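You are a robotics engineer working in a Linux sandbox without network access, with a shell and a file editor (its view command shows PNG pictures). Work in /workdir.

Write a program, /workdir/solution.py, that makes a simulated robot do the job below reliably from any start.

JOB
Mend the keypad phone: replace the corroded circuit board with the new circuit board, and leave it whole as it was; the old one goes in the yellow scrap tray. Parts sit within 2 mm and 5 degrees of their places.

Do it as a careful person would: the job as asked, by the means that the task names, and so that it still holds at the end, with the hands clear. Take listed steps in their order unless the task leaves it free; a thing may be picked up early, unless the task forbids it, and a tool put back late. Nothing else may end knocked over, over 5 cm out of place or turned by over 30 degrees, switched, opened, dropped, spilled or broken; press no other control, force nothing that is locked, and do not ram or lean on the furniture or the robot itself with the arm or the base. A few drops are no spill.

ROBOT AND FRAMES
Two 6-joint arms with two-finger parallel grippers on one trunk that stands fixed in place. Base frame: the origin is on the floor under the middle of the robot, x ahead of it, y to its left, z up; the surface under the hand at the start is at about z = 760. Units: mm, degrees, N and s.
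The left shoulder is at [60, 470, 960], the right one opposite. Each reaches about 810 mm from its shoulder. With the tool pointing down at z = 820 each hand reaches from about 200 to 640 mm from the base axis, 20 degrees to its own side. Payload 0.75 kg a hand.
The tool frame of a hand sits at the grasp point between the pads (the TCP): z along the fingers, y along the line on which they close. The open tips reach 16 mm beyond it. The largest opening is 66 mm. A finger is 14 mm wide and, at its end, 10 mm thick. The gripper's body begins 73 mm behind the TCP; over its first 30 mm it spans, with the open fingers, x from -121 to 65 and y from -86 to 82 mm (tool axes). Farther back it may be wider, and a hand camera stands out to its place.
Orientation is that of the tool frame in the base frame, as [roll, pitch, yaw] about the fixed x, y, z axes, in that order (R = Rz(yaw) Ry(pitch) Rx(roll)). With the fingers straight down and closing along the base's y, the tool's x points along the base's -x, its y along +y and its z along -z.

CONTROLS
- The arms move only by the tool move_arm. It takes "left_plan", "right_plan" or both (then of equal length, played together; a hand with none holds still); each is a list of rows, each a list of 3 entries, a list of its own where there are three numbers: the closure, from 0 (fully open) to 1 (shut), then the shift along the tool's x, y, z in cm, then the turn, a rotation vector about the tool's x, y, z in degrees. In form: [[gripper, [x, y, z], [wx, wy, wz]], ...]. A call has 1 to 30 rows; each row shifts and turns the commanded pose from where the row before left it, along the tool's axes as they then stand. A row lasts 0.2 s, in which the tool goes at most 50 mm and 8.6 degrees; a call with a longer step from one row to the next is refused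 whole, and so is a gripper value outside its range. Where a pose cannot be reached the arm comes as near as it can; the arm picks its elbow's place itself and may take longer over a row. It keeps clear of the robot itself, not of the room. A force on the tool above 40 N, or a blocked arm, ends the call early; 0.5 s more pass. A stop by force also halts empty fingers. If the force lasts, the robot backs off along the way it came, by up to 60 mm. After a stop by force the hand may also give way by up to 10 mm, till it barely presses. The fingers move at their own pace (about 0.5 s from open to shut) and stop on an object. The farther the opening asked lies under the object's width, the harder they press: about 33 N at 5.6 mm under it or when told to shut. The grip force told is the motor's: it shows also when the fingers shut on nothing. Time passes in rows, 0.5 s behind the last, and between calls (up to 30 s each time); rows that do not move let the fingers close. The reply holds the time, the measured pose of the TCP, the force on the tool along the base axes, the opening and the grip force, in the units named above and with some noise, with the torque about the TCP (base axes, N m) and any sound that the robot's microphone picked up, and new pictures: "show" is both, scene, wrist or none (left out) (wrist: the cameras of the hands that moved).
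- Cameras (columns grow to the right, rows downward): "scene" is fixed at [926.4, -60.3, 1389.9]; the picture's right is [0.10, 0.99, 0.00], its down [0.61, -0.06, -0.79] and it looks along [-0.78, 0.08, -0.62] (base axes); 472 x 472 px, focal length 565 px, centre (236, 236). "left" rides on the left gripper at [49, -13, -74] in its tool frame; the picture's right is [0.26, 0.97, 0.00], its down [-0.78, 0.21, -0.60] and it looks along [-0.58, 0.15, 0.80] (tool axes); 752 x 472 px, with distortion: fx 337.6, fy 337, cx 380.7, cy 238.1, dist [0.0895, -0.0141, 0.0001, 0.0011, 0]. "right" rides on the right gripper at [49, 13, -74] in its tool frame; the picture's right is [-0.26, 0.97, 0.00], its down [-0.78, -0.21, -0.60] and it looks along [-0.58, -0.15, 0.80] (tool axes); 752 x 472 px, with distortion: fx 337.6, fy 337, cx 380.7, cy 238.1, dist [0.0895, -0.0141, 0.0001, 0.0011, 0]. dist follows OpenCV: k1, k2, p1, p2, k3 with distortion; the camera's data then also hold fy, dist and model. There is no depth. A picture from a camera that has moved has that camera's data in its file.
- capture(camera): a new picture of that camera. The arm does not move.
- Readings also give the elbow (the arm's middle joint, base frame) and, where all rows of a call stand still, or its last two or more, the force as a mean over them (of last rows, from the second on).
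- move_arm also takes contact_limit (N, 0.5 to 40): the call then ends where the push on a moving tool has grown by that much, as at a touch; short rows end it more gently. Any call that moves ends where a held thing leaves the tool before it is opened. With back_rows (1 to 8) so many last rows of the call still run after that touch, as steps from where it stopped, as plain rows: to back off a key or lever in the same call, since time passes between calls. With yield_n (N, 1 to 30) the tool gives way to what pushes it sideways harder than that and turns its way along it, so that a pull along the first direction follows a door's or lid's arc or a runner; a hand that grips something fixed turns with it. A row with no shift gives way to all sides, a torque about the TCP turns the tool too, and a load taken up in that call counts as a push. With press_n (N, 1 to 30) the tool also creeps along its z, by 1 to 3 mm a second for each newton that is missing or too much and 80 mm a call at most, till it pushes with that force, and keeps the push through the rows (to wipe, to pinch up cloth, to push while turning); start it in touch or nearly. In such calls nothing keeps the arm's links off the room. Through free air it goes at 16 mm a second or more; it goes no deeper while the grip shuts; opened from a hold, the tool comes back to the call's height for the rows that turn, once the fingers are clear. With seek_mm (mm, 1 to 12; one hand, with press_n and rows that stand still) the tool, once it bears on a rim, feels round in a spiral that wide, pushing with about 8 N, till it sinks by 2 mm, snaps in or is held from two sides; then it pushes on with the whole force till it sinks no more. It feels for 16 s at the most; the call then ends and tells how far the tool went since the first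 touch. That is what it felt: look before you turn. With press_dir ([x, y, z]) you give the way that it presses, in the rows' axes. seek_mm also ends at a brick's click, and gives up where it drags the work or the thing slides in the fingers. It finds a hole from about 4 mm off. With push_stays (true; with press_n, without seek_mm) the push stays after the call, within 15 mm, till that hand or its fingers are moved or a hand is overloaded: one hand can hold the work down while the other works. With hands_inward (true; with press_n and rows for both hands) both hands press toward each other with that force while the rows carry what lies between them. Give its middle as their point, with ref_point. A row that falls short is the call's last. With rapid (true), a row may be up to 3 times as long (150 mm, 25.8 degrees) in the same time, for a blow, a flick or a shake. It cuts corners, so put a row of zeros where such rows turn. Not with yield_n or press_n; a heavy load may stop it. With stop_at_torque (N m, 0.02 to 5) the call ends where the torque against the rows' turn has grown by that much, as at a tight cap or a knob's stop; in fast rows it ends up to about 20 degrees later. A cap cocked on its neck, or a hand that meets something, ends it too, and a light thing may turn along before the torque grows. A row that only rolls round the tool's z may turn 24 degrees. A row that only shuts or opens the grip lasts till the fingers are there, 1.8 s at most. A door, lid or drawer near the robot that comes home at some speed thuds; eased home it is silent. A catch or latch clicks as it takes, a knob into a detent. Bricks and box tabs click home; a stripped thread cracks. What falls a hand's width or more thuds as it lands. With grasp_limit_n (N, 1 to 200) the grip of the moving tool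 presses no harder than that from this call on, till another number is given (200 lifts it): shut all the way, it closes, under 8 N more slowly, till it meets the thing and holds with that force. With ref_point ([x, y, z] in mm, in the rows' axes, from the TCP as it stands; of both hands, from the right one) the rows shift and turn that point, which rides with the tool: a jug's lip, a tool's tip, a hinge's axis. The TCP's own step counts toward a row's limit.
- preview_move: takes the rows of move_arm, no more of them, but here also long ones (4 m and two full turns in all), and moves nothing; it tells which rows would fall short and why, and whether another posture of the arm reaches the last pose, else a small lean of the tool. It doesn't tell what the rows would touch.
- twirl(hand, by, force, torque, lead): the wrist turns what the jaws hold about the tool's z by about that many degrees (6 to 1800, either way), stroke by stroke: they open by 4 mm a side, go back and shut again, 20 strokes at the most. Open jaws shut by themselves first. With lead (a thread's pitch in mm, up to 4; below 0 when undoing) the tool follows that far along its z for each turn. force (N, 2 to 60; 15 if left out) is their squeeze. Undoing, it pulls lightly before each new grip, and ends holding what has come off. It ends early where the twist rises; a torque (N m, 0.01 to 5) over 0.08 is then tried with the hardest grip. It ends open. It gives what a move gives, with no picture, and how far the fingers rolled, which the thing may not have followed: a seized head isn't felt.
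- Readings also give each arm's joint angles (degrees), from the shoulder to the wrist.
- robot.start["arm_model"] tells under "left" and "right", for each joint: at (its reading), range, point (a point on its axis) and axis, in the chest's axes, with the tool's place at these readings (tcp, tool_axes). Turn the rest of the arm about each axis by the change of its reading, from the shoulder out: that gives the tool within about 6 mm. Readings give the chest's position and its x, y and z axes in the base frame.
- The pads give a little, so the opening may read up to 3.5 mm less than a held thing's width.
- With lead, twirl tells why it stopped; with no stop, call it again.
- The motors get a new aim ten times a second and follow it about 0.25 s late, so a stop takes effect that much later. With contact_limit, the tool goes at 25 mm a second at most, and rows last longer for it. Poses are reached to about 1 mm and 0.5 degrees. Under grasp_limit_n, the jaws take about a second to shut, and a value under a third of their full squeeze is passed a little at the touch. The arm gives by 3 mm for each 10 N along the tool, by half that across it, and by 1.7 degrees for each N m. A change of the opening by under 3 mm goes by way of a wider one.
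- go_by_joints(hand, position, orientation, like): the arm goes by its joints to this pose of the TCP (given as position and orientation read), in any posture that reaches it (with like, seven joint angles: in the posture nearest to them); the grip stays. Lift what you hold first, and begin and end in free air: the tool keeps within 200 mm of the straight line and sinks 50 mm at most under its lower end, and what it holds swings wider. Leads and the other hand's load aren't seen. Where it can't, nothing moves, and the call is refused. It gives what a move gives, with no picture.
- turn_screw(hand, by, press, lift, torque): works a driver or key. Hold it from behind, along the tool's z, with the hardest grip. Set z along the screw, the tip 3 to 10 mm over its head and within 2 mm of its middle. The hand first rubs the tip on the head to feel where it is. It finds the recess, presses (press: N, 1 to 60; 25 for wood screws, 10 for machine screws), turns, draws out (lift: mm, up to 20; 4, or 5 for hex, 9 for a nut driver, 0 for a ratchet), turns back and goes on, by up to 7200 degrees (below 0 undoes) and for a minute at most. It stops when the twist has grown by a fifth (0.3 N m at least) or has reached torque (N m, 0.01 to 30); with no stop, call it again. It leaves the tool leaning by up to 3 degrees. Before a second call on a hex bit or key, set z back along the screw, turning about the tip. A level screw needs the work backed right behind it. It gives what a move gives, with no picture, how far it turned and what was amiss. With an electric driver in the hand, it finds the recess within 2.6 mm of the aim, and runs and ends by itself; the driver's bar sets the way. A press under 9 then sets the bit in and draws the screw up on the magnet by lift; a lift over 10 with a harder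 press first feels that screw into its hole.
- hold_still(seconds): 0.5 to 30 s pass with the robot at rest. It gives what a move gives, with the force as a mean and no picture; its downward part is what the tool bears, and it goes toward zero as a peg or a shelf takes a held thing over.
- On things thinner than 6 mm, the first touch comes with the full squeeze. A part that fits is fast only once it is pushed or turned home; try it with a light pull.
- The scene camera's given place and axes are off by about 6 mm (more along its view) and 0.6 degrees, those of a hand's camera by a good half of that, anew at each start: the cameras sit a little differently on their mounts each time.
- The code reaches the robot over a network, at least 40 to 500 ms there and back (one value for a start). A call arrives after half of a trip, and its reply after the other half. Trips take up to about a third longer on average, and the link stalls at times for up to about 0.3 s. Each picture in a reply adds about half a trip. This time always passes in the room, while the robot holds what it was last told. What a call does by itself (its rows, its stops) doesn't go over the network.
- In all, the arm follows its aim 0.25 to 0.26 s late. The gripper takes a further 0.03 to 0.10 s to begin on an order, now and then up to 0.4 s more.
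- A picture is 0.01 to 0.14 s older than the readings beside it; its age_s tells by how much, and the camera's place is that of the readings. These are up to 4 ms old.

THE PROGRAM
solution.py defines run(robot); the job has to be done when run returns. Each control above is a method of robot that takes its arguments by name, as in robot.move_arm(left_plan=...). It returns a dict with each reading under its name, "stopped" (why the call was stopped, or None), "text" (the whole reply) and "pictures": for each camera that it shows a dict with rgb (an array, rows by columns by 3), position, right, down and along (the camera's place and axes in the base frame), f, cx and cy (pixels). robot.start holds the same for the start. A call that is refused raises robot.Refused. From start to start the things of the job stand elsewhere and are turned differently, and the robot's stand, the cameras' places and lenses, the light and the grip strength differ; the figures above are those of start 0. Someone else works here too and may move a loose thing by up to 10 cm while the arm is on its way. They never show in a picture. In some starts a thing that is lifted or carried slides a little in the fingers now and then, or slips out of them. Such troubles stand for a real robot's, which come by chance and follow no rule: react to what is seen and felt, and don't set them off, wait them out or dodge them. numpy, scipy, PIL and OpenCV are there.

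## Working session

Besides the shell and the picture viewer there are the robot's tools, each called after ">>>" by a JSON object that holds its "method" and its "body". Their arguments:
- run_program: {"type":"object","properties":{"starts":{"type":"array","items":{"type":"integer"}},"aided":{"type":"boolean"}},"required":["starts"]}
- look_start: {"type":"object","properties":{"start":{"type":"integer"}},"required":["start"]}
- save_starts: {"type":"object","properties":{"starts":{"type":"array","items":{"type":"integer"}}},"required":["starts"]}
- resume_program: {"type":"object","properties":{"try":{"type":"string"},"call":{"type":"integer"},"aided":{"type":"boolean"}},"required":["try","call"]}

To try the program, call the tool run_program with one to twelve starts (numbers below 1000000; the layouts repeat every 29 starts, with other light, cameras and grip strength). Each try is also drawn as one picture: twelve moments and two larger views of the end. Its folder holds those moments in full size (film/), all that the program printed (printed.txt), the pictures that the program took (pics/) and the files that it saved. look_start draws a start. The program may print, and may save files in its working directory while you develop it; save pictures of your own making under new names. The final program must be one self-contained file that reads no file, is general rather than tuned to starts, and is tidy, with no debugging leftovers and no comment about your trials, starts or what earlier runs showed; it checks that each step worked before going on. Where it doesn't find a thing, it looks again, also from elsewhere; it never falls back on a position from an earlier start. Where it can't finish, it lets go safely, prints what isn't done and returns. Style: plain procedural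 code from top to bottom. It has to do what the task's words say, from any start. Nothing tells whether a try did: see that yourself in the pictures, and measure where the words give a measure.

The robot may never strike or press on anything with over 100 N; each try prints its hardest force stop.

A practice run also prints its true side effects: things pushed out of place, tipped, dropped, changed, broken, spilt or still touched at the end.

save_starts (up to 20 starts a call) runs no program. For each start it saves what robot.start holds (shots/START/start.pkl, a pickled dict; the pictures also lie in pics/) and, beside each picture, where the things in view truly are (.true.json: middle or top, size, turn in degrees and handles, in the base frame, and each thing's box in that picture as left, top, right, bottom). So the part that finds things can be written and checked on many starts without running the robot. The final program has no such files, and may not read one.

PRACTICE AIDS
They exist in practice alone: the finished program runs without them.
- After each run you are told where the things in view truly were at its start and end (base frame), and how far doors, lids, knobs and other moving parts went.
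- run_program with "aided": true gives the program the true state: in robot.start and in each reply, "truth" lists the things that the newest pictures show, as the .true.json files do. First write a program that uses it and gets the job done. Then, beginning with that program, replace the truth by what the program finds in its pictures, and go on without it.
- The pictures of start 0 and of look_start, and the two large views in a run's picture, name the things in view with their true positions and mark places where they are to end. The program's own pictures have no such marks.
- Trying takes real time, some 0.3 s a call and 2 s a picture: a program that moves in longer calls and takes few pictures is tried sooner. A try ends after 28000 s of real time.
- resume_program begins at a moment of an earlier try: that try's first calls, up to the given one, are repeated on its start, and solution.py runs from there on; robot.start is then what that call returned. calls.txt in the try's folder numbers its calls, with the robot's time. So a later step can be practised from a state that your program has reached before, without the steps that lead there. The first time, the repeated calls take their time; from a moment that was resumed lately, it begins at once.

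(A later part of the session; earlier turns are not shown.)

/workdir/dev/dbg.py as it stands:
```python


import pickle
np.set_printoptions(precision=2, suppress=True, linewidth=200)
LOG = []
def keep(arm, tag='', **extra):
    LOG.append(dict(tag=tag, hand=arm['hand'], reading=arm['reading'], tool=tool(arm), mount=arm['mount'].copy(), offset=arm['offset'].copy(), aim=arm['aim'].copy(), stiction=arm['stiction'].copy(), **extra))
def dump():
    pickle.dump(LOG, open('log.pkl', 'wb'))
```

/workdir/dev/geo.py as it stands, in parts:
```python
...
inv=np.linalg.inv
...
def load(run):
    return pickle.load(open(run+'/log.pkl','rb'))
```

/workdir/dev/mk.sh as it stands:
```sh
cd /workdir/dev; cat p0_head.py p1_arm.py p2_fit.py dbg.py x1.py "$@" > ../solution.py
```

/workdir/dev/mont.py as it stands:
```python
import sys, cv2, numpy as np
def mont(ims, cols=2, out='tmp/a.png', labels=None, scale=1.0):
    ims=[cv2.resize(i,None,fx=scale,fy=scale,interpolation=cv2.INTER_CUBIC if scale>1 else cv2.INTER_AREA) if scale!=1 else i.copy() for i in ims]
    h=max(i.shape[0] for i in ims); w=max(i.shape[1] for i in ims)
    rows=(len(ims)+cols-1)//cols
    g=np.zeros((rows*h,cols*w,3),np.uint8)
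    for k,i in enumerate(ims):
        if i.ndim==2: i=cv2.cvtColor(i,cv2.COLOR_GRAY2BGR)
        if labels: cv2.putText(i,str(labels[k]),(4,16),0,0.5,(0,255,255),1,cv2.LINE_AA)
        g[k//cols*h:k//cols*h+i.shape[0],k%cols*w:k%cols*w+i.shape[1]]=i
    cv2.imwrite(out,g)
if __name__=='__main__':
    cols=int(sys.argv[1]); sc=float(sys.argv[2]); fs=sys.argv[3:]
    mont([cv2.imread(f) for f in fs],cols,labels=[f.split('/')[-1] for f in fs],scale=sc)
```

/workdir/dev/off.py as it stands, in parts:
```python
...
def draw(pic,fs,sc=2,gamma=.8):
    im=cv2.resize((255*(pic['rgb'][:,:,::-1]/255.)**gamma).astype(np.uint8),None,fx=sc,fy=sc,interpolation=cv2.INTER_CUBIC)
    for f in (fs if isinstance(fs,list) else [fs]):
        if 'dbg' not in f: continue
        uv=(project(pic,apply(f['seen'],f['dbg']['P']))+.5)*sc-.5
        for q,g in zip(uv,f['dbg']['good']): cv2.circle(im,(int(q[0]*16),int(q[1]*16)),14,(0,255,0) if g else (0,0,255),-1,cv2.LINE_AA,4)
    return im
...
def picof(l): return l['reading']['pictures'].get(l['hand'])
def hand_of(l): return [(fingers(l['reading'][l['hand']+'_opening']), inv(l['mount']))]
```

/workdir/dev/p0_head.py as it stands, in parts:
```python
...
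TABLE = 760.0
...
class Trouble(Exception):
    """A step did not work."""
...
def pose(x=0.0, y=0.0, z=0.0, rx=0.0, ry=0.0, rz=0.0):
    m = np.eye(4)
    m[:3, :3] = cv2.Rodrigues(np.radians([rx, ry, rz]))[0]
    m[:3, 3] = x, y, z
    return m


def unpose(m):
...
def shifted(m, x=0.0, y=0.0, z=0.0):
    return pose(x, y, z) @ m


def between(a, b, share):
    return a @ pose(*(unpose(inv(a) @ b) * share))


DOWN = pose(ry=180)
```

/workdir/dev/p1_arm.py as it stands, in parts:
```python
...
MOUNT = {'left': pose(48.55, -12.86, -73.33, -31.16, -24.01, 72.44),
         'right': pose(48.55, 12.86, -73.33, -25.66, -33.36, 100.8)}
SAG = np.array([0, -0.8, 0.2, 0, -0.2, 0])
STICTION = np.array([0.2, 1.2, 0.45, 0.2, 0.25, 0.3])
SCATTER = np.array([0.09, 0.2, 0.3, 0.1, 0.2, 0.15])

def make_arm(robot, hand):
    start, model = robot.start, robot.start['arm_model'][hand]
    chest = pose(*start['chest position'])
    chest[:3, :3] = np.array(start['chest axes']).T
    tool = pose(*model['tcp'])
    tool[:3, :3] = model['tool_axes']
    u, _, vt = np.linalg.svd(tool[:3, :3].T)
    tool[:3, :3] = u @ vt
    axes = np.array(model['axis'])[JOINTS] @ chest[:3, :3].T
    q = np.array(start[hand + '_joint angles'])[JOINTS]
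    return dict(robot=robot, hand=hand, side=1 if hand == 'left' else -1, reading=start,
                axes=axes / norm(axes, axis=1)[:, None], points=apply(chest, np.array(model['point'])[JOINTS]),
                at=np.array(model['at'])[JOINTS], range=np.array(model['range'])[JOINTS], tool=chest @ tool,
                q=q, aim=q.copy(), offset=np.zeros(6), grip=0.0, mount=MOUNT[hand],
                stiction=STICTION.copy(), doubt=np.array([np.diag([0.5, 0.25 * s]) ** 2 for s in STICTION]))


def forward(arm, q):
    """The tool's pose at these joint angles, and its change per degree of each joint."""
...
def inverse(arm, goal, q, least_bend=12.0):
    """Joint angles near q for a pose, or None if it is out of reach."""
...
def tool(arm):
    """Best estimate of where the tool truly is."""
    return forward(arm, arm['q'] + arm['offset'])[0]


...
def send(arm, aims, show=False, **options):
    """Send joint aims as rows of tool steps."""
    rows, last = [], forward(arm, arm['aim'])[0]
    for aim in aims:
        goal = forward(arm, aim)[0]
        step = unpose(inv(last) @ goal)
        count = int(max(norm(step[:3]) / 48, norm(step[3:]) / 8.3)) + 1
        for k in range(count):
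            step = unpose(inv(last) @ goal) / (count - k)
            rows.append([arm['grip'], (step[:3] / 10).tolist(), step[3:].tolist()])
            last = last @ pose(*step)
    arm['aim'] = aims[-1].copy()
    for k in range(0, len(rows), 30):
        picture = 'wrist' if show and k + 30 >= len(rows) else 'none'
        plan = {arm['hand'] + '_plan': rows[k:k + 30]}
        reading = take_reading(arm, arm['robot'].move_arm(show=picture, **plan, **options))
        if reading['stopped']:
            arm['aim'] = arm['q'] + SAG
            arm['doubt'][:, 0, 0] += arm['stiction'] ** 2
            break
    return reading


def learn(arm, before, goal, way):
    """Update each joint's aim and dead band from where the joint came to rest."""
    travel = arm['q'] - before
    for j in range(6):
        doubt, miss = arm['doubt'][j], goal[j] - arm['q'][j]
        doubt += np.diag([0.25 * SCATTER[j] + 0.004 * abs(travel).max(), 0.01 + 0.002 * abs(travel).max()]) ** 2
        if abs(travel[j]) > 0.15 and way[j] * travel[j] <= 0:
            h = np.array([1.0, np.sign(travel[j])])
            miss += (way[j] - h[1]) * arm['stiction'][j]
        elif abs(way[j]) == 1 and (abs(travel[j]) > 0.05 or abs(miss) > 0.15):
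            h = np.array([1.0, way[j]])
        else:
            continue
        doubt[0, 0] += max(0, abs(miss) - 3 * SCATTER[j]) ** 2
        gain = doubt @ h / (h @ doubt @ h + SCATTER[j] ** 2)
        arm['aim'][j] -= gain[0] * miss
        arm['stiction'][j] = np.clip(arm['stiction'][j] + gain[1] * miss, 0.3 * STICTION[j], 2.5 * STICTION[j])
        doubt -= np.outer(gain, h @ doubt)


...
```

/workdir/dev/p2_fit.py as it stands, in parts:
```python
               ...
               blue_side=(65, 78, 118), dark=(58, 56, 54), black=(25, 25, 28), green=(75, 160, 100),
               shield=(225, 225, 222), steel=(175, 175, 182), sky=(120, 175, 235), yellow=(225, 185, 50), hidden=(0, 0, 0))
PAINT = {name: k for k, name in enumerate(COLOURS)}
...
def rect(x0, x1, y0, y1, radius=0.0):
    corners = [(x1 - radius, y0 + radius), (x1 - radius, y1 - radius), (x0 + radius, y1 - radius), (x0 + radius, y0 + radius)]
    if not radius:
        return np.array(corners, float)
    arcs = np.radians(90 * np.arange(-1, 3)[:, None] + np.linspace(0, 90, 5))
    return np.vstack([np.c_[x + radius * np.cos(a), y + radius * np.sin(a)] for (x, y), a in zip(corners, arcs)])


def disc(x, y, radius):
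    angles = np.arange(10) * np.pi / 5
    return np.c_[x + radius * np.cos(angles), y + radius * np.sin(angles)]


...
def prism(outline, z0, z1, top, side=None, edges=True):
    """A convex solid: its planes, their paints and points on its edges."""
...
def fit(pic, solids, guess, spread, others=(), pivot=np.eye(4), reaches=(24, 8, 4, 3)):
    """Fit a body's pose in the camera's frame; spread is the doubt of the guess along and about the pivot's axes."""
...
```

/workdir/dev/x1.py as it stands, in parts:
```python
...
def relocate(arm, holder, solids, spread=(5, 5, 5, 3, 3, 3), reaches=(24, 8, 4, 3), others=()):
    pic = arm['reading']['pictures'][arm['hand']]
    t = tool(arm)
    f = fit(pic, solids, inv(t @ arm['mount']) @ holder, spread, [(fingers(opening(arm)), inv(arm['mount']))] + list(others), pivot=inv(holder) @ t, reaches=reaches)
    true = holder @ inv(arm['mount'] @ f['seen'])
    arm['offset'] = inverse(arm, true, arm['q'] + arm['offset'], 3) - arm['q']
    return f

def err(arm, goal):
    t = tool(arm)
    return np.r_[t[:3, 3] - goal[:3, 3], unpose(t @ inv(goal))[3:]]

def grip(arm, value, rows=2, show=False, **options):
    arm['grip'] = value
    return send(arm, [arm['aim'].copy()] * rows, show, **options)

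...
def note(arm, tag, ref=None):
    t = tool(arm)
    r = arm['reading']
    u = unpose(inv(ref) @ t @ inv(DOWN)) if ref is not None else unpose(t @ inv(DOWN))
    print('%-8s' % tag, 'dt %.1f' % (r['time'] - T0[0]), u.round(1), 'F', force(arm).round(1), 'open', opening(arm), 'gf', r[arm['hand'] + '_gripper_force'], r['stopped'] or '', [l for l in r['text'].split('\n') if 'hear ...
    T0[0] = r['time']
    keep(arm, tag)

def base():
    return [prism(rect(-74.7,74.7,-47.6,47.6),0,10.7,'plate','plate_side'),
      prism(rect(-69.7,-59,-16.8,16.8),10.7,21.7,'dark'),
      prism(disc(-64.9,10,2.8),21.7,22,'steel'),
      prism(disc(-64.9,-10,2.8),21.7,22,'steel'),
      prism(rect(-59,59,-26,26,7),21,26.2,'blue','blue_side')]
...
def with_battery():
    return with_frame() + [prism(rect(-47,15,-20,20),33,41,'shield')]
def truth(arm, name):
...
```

View /workdir/tmp/a.png

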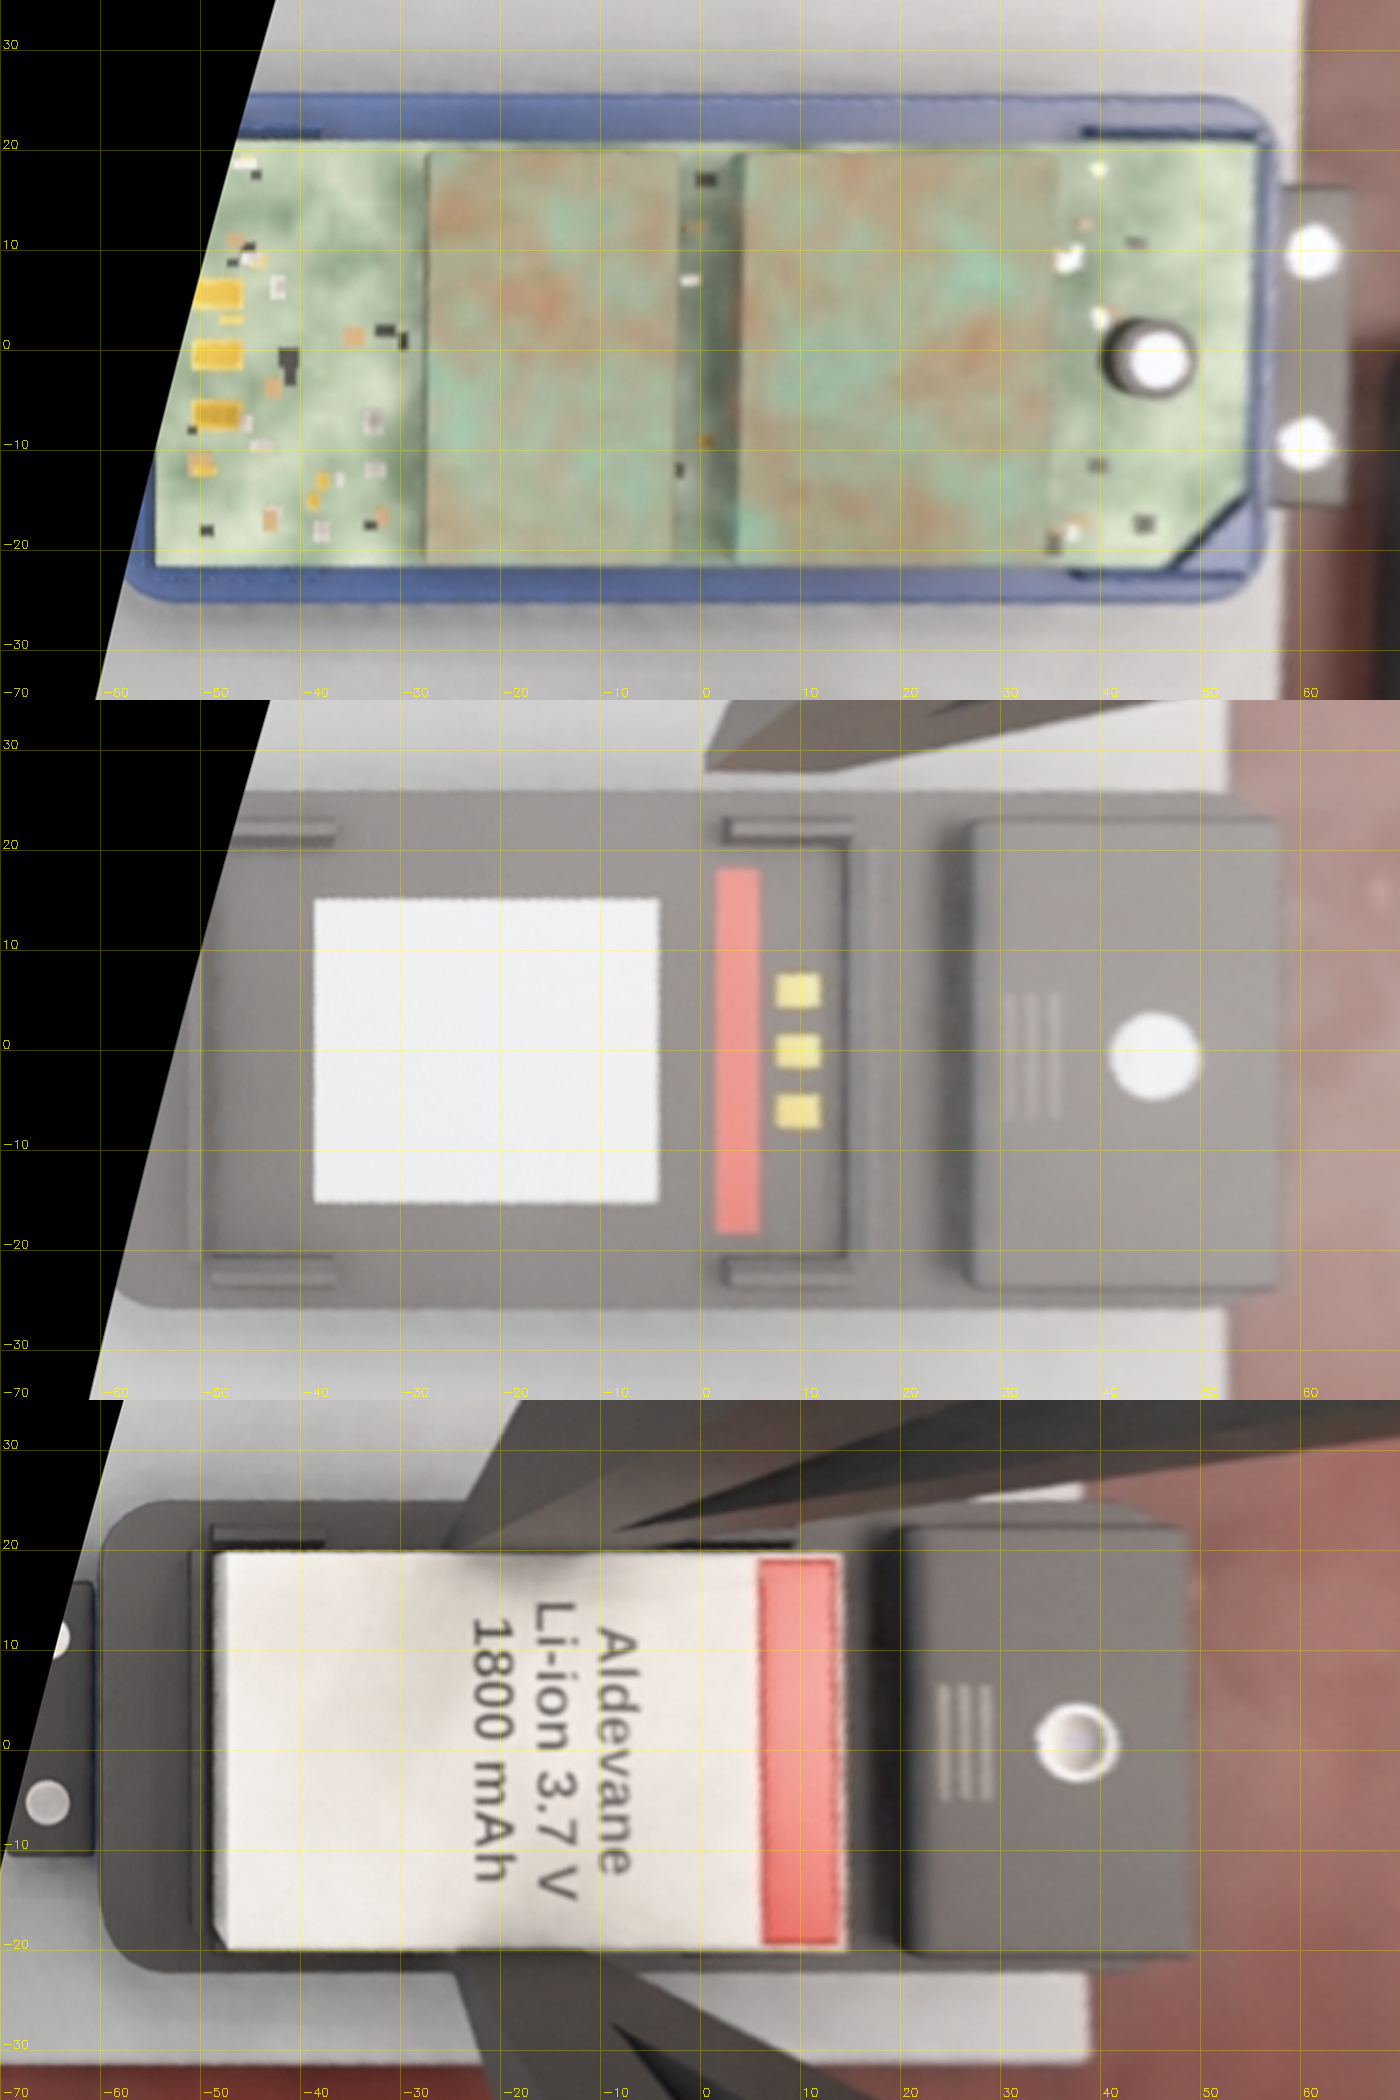

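```bash
cd /workdir; python3 - <<'EOF'
s=open('dev/p1_arm.py').read()
i=s.index('def learn(')
s=s[:i]+'''def dead_band(arm, q):
    """Half the play that friction gives each joint; the shoulder's grows with the reach."""
    reach = norm(forward(arm, q)[0][:2, 3] - arm['points'][0, :2])
    return FRICTION * [1, 0.25 + reach / 690, 1, 1, 1, 1]


def move(arm, *goals, pace=30.0, show=False, free=True, **options):
    """Go through the goals in straight lines, leading each joint by its dead band; then centre the aims."""
    last, path = tool(arm), [arm['q'] + arm['offset']]
    for goal in goals:
        step = unpose(inv(last) @ goal)
        count = int(max(norm(step[:3]) / pace, norm(step[3:]) / min(7.0, pace / 3))) + 1
        for k in range(1, count + 1):
            path.append(inverse(arm, between(last, goal, k / count), path[-1]))
            if path[-1] is None:
                raise Trouble('the %s hand cannot reach %s' % (arm['hand'], goal[:3, 3].round()))
        last = goal
    path = np.array(path) - arm['offset']
    way, aims = np.zeros(6), []
    for k in range(1, len(path)):
        ahead = path[min(k + 2, len(path) - 1)] - path[k - 1]
        way = np.where(np.abs(ahead) > 0.06, np.sign(ahead), way)
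        aims.append(path[k] + SAG + way * dead_band(arm, path[k]))
    reading = send(arm, aims + aims[-1:] * 2 + [path[-1] + SAG], show, **options)
    if free and not reading['stopped']:
        far = norm(tool(arm)[:3, 3] - last[:3, 3]) > 3.5
        arm['aim'] -= (path[-1] - arm['q']) * (0.7 if far else 0.3)
    return reading
'''
s=s.replace("STICTION = np.array([0.2, 1.2, 0.45, 0.2, 0.25, 0.3])\nSCATTER = np.array([0.09, 0.2, 0.3, 0.1, 0.2, 0.15])","FRICTION = np.array([0.12, 1.2, 0.33, 0.15, 0.28, 0.15])")
s=s.replace("SAG = np.array([0, -0.8, 0.2, 0, -0.2, 0])","SAG = np.array([0, -0.75, 0.1, 0, -0.15, 0])")
s=s.replace(""", mount=MOUNT[hand],
                stiction=STICTION.copy(), doubt=np.array([np.diag([0.5, 0.25 * s]) ** 2 for s in STICTION]))""",", mount=MOUNT[hand])")
s=s.replace("            arm['doubt'][:, 0, 0] += arm['stiction'] ** 2\n","")
open('dev/p1_arm.py','w').write(s)
s=open('dev/dbg.py').read().replace(" stiction=arm['stiction'].copy(),","")
open('dev/dbg.py','w').write(s)
EOF
cat > dev/e7.py <<'EOF'

def old_board():
    return [prism(np.array([[54,-14],[54,21],[-54,21],[-54,-21],[47,-21]],float),26.2,28,'green'),
            prism(rect(-28,-4,-20,20),28,31.2,'green'), prism(rect(3,33,-20,20),28,31.2,'green')]
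def servo(arm, holder, S, goal, tol=0.9, n=5, others=()):
    for k in range(n):
        move(arm, goal, pace=8, show=True)
        f = relocate(arm, holder, S, others=others); note(arm, 'servo', holder)
        e = err(arm, goal)
        if np.abs(e[:2]).max() < tol and abs(e[2]) < 1.2: break
    print('share', f['share'], 'offset', arm['offset'])

def run(robot):
    print([k for k in robot.start if 'model' in k])
    arm = make_arm(robot, 'right')
    arm['mount'] = MOUNT['right'] @ pose(2.88, 0.17, -2.87, 0.06, 0.18, 0.11)
    arm['offset'] = np.array([-0.06, -0.07, 0.37, -0.04, -0.32, 1.89])
    arm['aim'] = arm['q'] + SAG
    holder = pose(350, -50, TABLE)
    S = base() + old_board()
    try:
        arm['grip'] = 1 - 47 / 66
        servo(arm, holder, S, holder @ pose(-20, 0, 60) @ DOWN)
        servo(arm, holder, S, holder @ pose(-20, 0, 47) @ DOWN, .6)
        q0 = arm['q'] + arm['offset']
        way = np.array([0, 1, 1, 0, -1, 0])
        for z in (45, 43.5, 42, 40.5, 39, 37.5, 36):
            q = inverse(arm, holder @ pose(-20, 0, z) @ DOWN, q0) - arm['offset']
            send(arm, [q + SAG + way * dead_band(arm, q)] * 3, show=True)
            off = arm['offset'].copy(); note(arm, 'press%.1f' % z, holder)
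            relocate(arm, holder, S); note(arm, '  seen', holder); arm['offset'] = off
        for s in (.5, 0, -.5):
            send(arm, [q + SAG + s * way * dead_band(arm, q)] * 3, show=True)
            off = arm['offset'].copy(); note(arm, 'lead%.1f' % s, holder)
            relocate(arm, holder, S); note(arm, '  seen', holder); arm['offset'] = off
        servo(arm, holder, S, holder @ pose(-20, 0, 43.5) @ DOWN, .9)
        grip(arm, 1.0, 4, show=True); note(arm, 'grip', holder)
        t0 = tool(arm)
        move(arm, shifted(t0, z=10), pace=4, free=False, show=True); note(arm, 'lift', holder)
        move(arm, shifted(t0, z=40), show=True); note(arm, 'high', holder)
        for p in [(-20, 50, 80), (-50, -45, 75), (20, -45, 70), (20, 50, 70), (-20, 0, 80)]:
            move(arm, holder @ pose(*p) @ DOWN, show=True); note(arm, 'look', holder)
    finally:
        dump()
EOF
sh dev/mk.sh e7.py
```

```text
(no output)
```

>>> {"method": "resume_program", "body": {"try": "runs/013_start0", "call": 64, "aided": true}}

```text
start 0: the program ran to its end; ended at 226 s after 23 calls; force stops 0; side effects: wk board old is still touched; picture: runs/015_start0/film.png
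truly, at the start (base frame, mm): new circuit board middle [463.0, 187.0, 765.0], turned 151.0 degrees; inner frame middle [350.0, -50.0, 792.0], turned -90.0 degrees; blue back cover middle [350.0, -50.0, 798.0], turned -90.0 degrees; yellow scrap tray top [350.0, -215.0, 764.0], turned -90.0 degrees; board rest middle [431.0, 101.0, 765.0], turned -63.0 degrees; keypad phone holder middle [350.0, -50.0, 774.0], turned -90.0 degrees; yellow scrap tray middle [350.0, -215.0, 771.0], turned -90.0 degrees; spare battery middle [565.0, -110.0, 763.0], turned -90.0 degrees; charging plug middle [423.0, -380.0, 763.0], turned -90.0 degrees; spare battery middle [565.0, -175.0, 763.0], turned -90.0 degrees; spare battery middle [565.0, -240.0, 763.0], turned -90.0 degrees; phone with a flat battery middle [550.0, -310.0, 764.0], turned 90.0 degrees
truly, at the end (base frame, mm): new circuit board middle [463.0, 187.0, 765.0], turned 151.0 degrees; keypad phone battery middle [475.0, -228.0, 764.0], turned -90.0 degrees; inner frame middle [473.0, -111.0, 765.0], turned 0.0 degrees; blue back cover middle [324.0, -313.0, 765.0], turned -90.0 degrees; corroded circuit board middle [352.0, -46.0, 821.0], turned -90.0 degrees; yellow scrap tray top [350.0, -215.0, 764.0], turned -90.0 degrees; keypad phone holder middle [350.0, -50.0, 774.0], turned -90.0 degrees; yellow scrap tray middle [350.0, -215.0, 771.0], turned -90.0 degrees; board rest middle [431.0, 101.0, 765.0], turned -63.0 degrees; spare battery middle [565.0, -110.0, 763.0], turned -90.0 degrees; spare battery middle [565.0, -175.0, 763.0], turned -90.0 degrees; spare battery middle [565.0, -240.0, 763.0], turned -90.0 degrees; phone with a flat battery middle [550.0, -310.0, 764.0], turned 90.0 degrees; rubber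 band middle [734.0, 144.0, 761.0]
 -0.6  6.6] open 47.1 gf 0.0  
  seen   dt 0.0 [-20.4  -0.6  44.1   0.2  -0.2  -0.1] F [ 0.1 -0.6  6.6] open 47.1 gf 0.0  
press42.0 dt 2.1 [-20.3  -0.8  44.    0.2  -0.3  -0. ] F [-0.8 -1.4  8.4] open 47.4 gf 0.2  
  seen   dt 0.0 [-20.4  -0.6  44.1   0.3  -0.3  -0.1] F [-0.8 -1.4  8.4] open 47.4 gf 0.2  
press40.5 dt 2.1 [-20.3  -0.8  44.    0.2  -0.3  -0.1] F [-0.8 -1.8  9.6] open 47.5 gf 0.4  
  seen   dt 0.0 [-20.4  -0.5  44.1   0.2  -0.3  -0.2] F [-0.8 -1.8  9.6] open 47.5 gf 0.4  
press39.0 dt 2.2 [-20.1  -0.5  43.6   0.2  -0.3  -0.2] F [-4.  -5.1 10.6] open 47.5 gf 1.3  
  seen   dt 0.0 [-20.3  -0.4  44.1   0.2  -0.3  -0.3] F [-4.  -5.1 10.6] open 47.5 gf 1.3  
press37.5 dt 2.0 [-20.3  -0.8  43.6   0.1  -0.2  -0.3] F [-5.  -6.7 12.1] open 47.9 gf 2.3  
  seen   dt 0.0 [-20.2  -0.2  44.1   0.2  -0.2  -0.4] F [-5.  -6.7 12.1] open 47.9 gf 2.3  
press36.0 dt 2.1 [-20.   -0.3  44.1   0.2  -0.3  -0.3] F [-3.9 -5.2 14.9] open 47.9 gf 2.3  
  seen   dt 0.0 [-20.2  -0.1  44.1   0.3  -0.3  -0.4] F [-3.9 -5.2 14.9] open 47.9 gf 2.3  
lead0.5  dt 2.2 [-19.5  -0.6  44.1   0.2  -0.2  -0.6] F [-4.1 -5.3 11.9] open 47.9 gf 2.0  
  seen   dt 0.0 [-20.   -0.1  44.1   0.3  -0.2  -0.5] F [-4.1 -5.3 11.9] open 47.9 gf 2.0  
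lead0.0  dt 2.0 [-19.2  -0.1  44.5   0.3  -0.3  -0.4] F [-2.6 -3.9  5.5] open 47.2 gf 0.7  
  seen   dt 0.0 [-19.8   0.2  44.2   0.3  -0.2  -0.4] F [-2.6 -3.9  5.5] open 47.2 gf 0.7  
lead-0.5 dt 2.1 [-18.9  -0.2  43.6   0.3  -0.4  -0.3] F [-1.1 -2.1  0.5] open 46.9 gf 0.0  
  seen   dt 0.0 [-19.2   0.5  44.3   0.3  -0.4  -0.3] F [-1.1 -2.1  0.5] open 46.9 gf 0.0  
servo    dt 2.3 [-20.1   0.1  44.1   0.   -0.1   0.1] F [ 1.6  0.5 -0.3] open 46.9 gf 0.1  
share 0.7090395480225988 offset [ 0.27 -0.07  0.12 -0.69  0.54  2.96]
grip     dt 2.5 [-19.7  -0.8  43.6  -0.1  -0.   -0. ] F [ 0.2 -0.3  0. ] open 40.8 gf 33.0  
lift     dt 2.4 [-19.8  -2.1  51.5  -0.2  -0.1   0.1] F [ 1.   1.2 -1.4] open 40.8 gf 32.5  
high     dt 2.3 [-19.8  -2.   81.2  -0.3   0.3  -0.1] F [ 0.4  1.3 -0.1] open 40.8 gf 33.7  
look     dt 2.2 [-21.4  47.8  79.6  -0.2  -0.   -0.2] F [-1.3 -2.1 -1. ] open 40.8 gf 32.7  
look     dt 2.7 [-50.  -44.2  75.4   0.2  -0.1   0.1] F [ 1.8  2.3 -0.2] open 40.8 gf 32.8  
look     dt 2.5 [ 19.5 -46.1  71.    0.   -0.1  -0. ] F [-0.5 -1.  -0.3] open 40.8 gf 33.0  
look     dt 2.6 [18.9 52.1 70.1 -0.2  0.2 -0.2] F [-2.3 -3.2 -1.5] open 40.8 gf 32.4  
look     dt 2.5 [-17.3   2.2  75.9  -0.1  -0.1  -0.1] F [ 2.4  2.7 -0.3] open 40.8 gf 33.0
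```

```bash
cd /workdir; head -18 runs/015_start0/printed.txt; cat > tmp/q.py <<'EOF'
exec(open('dev/off.py').read())
L=load('runs/015_start0')
ims=[(255*(picof(l)['rgb'][:,:,::-1]/255.)**.65).astype(np.uint8) for l in L[-5:-1]]
mont([ims[0][0:330,20:350],ims[1][0:330,380:710],ims[2][0:330,380:710],ims[3][0:330,20:350]],2,scale=2.3)
EOF
python3 tmp/q.py
```

```text
['arm_model']
servo    dt 175.7 [-18.7  -1.4  62.4  -1.4   0.1  -0.4] F [ 0.9  0.4 -0.5] open 47.2 gf 0.1  
servo    dt 2.4 [-19.8   0.6  59.   -0.   -0.    0. ] F [ 1.4  2.3 -0.3] open 47.2 gf 0.1  
share 0.7212121212121212 offset [ 0.27  0.2  -0.41 -0.6   1.13  3.01]
servo    dt 2.4 [-19.5   0.3  48.4   0.2  -0.2   0.1] F [ 0.1 -0.1  0.4] open 47.2 gf 0.0  
servo    dt 2.2 [-20.5   0.   46.7   0.2  -0.1   0.1] F [ 2.1  2.3 -0.1] open 47.2 gf 0.1  
share 0.7070422535211267 offset [ 0.28 -0.07  0.12 -0.74  0.58  2.92]
press45.0 dt 2.1 [-20.6  -1.3  43.6   0.1  -0.2  -0. ] F [-0.2 -0.8  2.9] open 46.9 gf 0.0  
  seen   dt 0.0 [-20.4  -0.7  44.1   0.3  -0.2  -0.1] F [-0.2 -0.8  2.9] open 46.9 gf 0.0  
press43.5 dt 2.0 [-20.3  -0.8  44.    0.2  -0.3  -0. ] F [ 0.1 -0.6  6.6] open 47.1 gf 0.0  
  seen   dt 0.0 [-20.4  -0.6  44.1   0.2  -0.2  -0.1] F [ 0.1 -0.6  6.6] open 47.1 gf 0.0  
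press42.0 dt 2.1 [-20.3  -0.8  44.    0.2  -0.3  -0. ] F [-0.8 -1.4  8.4] open 47.4 gf 0.2  
  seen   dt 0.0 [-20.4  -0.6  44.1   0.3  -0.3  -0.1] F [-0.8 -1.4  8.4] open 47.4 gf 0.2  
press40.5 dt 2.1 [-20.3  -0.8  44.    0.2  -0.3  -0.1] F [-0.8 -1.8  9.6] open 47.5 gf 0.4  
  seen   dt 0.0 [-20.4  -0.5  44.1   0.2  -0.3  -0.2] F [-0.8 -1.8  9.6] open 47.5 gf 0.4  
press39.0 dt 2.2 [-20.1  -0.5  43.6   0.2  -0.3  -0.2] F [-4.  -5.1 10.6] open 47.5 gf 1.3  
  seen   dt 0.0 [-20.3  -0.4  44.1   0.2  -0.3  -0.3] F [-4.  -5.1 10.6] open 47.5 gf 1.3  
press37.5 dt 2.0 [-20.3  -0.8  43.6   0.1  -0.2  -0.3] F [-5.  -6.7 12.1] open 47.9 gf 2.3  
```

View /workdir/tmp/a.png

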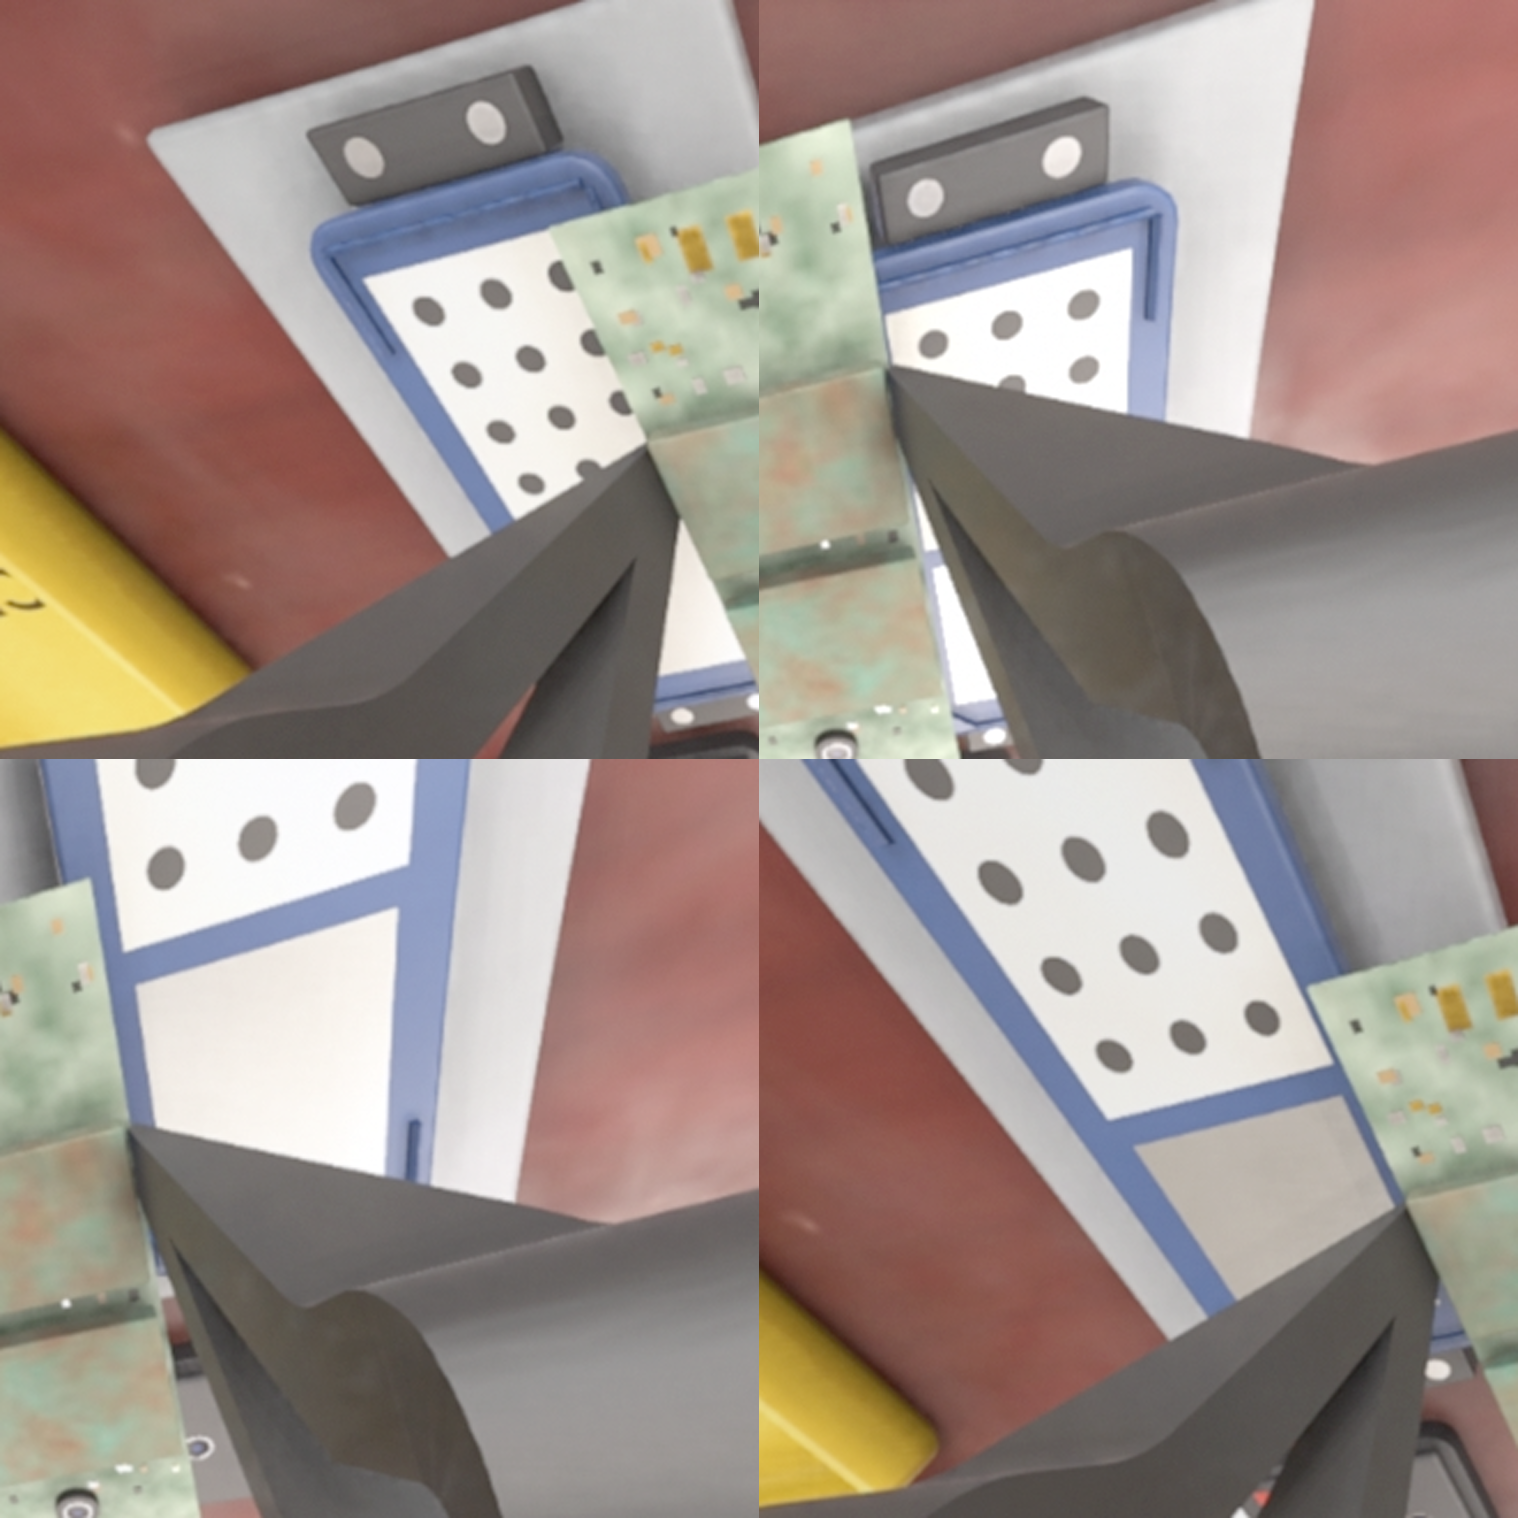

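```bash
cd /workdir; python3 - <<'EOF'
s=open('dev/p2_fit.py').read()
s=s.replace("""               shield=(225, 225, 222), steel=(175, 175, 182), sky=(120, 175, 235), yellow=(225, 185, 50), hidden=(0, 0, 0))""",
"""               white=(230, 230, 226), steel=(175, 175, 182), sky=(120, 175, 235), yellow=(225, 185, 50),
               red=(235, 85, 75), mould=(170, 195, 160), rust=(160, 155, 120), hidden=(0, 0, 0))""")
open('dev/p2_fit.py','w').write(s)
s=open('dev/x1.py').read().replace("'shield'","'white'"); open('dev/x1.py','w').write(s)
EOF
cat > dev/models.py <<'EOF'
Q=dict(px0=-74.7,px1=74.7,py=47.6,pz=10.7,c0=-69.7,c1=-59,cy=16.8,cz=21.7,sx=64.9,sy=10,sr=2.8,
 hx=59,hy=26,hr=7,hz0=21,hz1=26.2,m0=-49,m1=3,my=18,d0=8,d1=48,dy=18,
 fx=59,fy=26,fr=7,fz=32.8,l0=-38.5,l1=-4,ly=15,r0=1.5,r1=6,ry=18,k0=24,k1=53,ky=23,kz=37,
 b0=-47,b1=15,by=20,bz=41,s0=6,s1=13.5,sy2=19,
 vx=59.5,vy=26.5,vr=7.3,vz=42,w0=37.9,w1=47.5,wy=4.9,
 ox=54,oy=21,oz=28,oc=7,a0=-28,a1=-4,e0=3,e1=33,ay=20,az=31.2,lx=43,lr=3.8,lz=31)
def m_base(q):
    out=[prism(rect(q['px0'],q['px1'],-q['py'],q['py']),0,q['pz'],'plate','plate_side'),
      prism(rect(-q['hx'],q['hx'],-q['hy'],q['hy'],q['hr']),q['hz0'],q['hz1'],'blue','blue_side')]
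    out+=[prism(rect(q['c0'],q['c1'],-q['cy'],q['cy']),q['pz'],q['cz'],'dark'),prism(rect(-q['c1'],-q['c0'],-q['cy'],q['cy']),q['pz'],q['cz'],'dark')]
    out+=[prism(disc(a*q['sx'],b*q['sy'],q['sr']),q['cz'],q['cz']+.3,'steel') for a in(-1,1) for b in(-1,1)]
    out+=[prism(rect(q['m0'],q['m1'],-q['my'],q['my']),q['hz1'],q['hz1']+.05,'white'),prism(rect(q['d0'],q['d1'],-q['dy'],q['dy']),q['hz1'],q['hz1']+.05,'white')]
    return out
def m_frame(q):
    return [prism(rect(-q['fx'],q['fx'],-q['fy'],q['fy'],q['fr']),q['hz1'],q['fz'],'dark'),
      prism(rect(q['l0'],q['l1'],-q['ly'],q['ly']),q['fz'],q['fz']+.05,'white'),prism(rect(q['r0'],q['r1'],-q['ry'],q['ry']),q['fz'],q['fz']+.05,'red'),
      prism(rect(q['k0'],q['k1'],-q['ky'],q['ky']),q['fz'],q['kz'],'dark')]
def m_battery(q):
    return [prism(rect(q['b0'],q['b1'],-q['by'],q['by']),q['fz'],q['bz'],'white'),prism(rect(q['s0'],q['s1'],-q['sy2'],q['sy2']),q['bz'],q['bz']+.05,'red')]
def m_cover(q):
    return [prism(rect(-q['vx'],q['vx'],-q['vy'],q['vy'],q['vr']),q['fz'],q['vz'],'blue','blue_side'),prism(rect(q['w0'],q['w1'],-q['wy'],q['wy']),q['vz'],q['vz']+.01,'black')]
def m_board(q,pcb='mould',can='mould'):
    x,y,c=q['ox'],q['oy'],q['oc']
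    return [prism(np.array([[x,c-y],[x,y],[-x,y],[-x,-y],[x-c,-y]],float),q['hz1'],q['oz'],pcb),
            prism(rect(q['a0'],q['a1'],-q['ay'],q['ay']),q['oz'],q['az'],can), prism(rect(q['e0'],q['e1'],-q['ay'],q['ay']),q['oz'],q['az'],can),
            prism(disc(q['lx'],0,q['lr']),q['oz'],q['lz'],'dark')]
EOF
cat > tmp/q.py <<'EOF'
exec(open('dev/off.py').read()); exec(open('dev/models.py').read())
L=load('runs/013_start0'); K=load('runs/015_start0'); holder=pose(350,-50,760)
for k,l in enumerate(L): print(k,l['tag'],end='; ')
def V(l,fn,others=()): return dict(pic=picof(l),seen=inv(l['tool']@l['mount'])@holder,others=hand_of(l)+list(others),fn=fn)
f_all=lambda q:m_base(q)+m_frame(q)+m_cover(q); f_bat=lambda q:m_base(q)+m_frame(q)+m_battery(q); f_fr=lambda q:m_base(q)+m_frame(q); f_old=lambda q:m_base(q)+m_board(q)
views=[V(L[k],f_all) for k in (0,3,6)]+[V(L[k],f_bat) for k in (17,20,23)]+[V(L[k],f_fr) for k in (34,35,36,37,38,42,46)]+[V(L[k],f_old) for k in range(57,63)]+[V(K[3],f_old)]
g=[l for l in K if l['tag']=='grip'][0]
for l in K[-5:-1]:
    f=fit(picof(l),m_board(Q),inv(g['tool']@g['mount'])@holder,(3,3,3,3,3,3),hand_of(l)); 
    views.append(V(l,m_base,[(m_board(Q),f['seen'])]))
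for v in views:
    f=fit(v['pic'],v['fn'](Q),v['seen'],(5,5,5,3,3,3),v['others']); v['seen']=f['seen']; v['f']=f
print([round(v['f']['share'],2) for v in views])
pickle.dump([{k:x for k,x in v.items() if k!='fn'} for v in views],open('tmp/views.pkl','wb'))
mont([draw(views[k]['pic'],views[k]['f'],2)[0:640,x:x+740] for k,x in ((6,400),(16,400),(20,0),(22,700))],2)
EOF
python3 tmp/q.py
```

```text
0 first; 1 servo; 2 servo; 3 servo; 4 servo; 5 servo; 6 servo; 7 grip; 8 lift4; 9 lift10; 10 lift30; 11 high; 12 low; 13 down; 14 open; 15 up; 16 up; 17 first; 18 servo; 19 servo; 20 servo; 21 servo; 22 servo; 23 servo; 24 grip; 25 lift4; 26 lift10; 27 lift30; 28 high; 29 low; 30 down; 31 open; 32 up; 33 up; 34 look; 35 look; 36 look; 37 look; 38 first; 39 servo; 40 servo; 41 servo; 42 servo; 43 servo; 44 servo; 45 servo; 46 servo; 47 grip; 48 lift4; 49 lift10; 50 lift30; 51 high; 52 low; 53 down; 54 open; 55 up; 56 up; 57 look; 58 look; 59 look; 60 look; 61 look; 62 look; [np.float64(1.0), np.float64(0.99), np.float64(1.0), np.float64(0.99), np.float64(0.95), np.float64(0.91), np.float64(0.84), np.float64(0.95), np.float64(0.89), np.float64(0.99), np.float64(0.98), np.float64(0.93), np.float64(0.91), np.float64(0.96), np.float64(0.8), np.float64(0.79), np.float64(0.9), np.float64(0.73), np.float64(0.8), np.float64(0.77), np.float64(0.62), np.float64(0.78), np.float64(0.78), np.float64(0.7)]
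```

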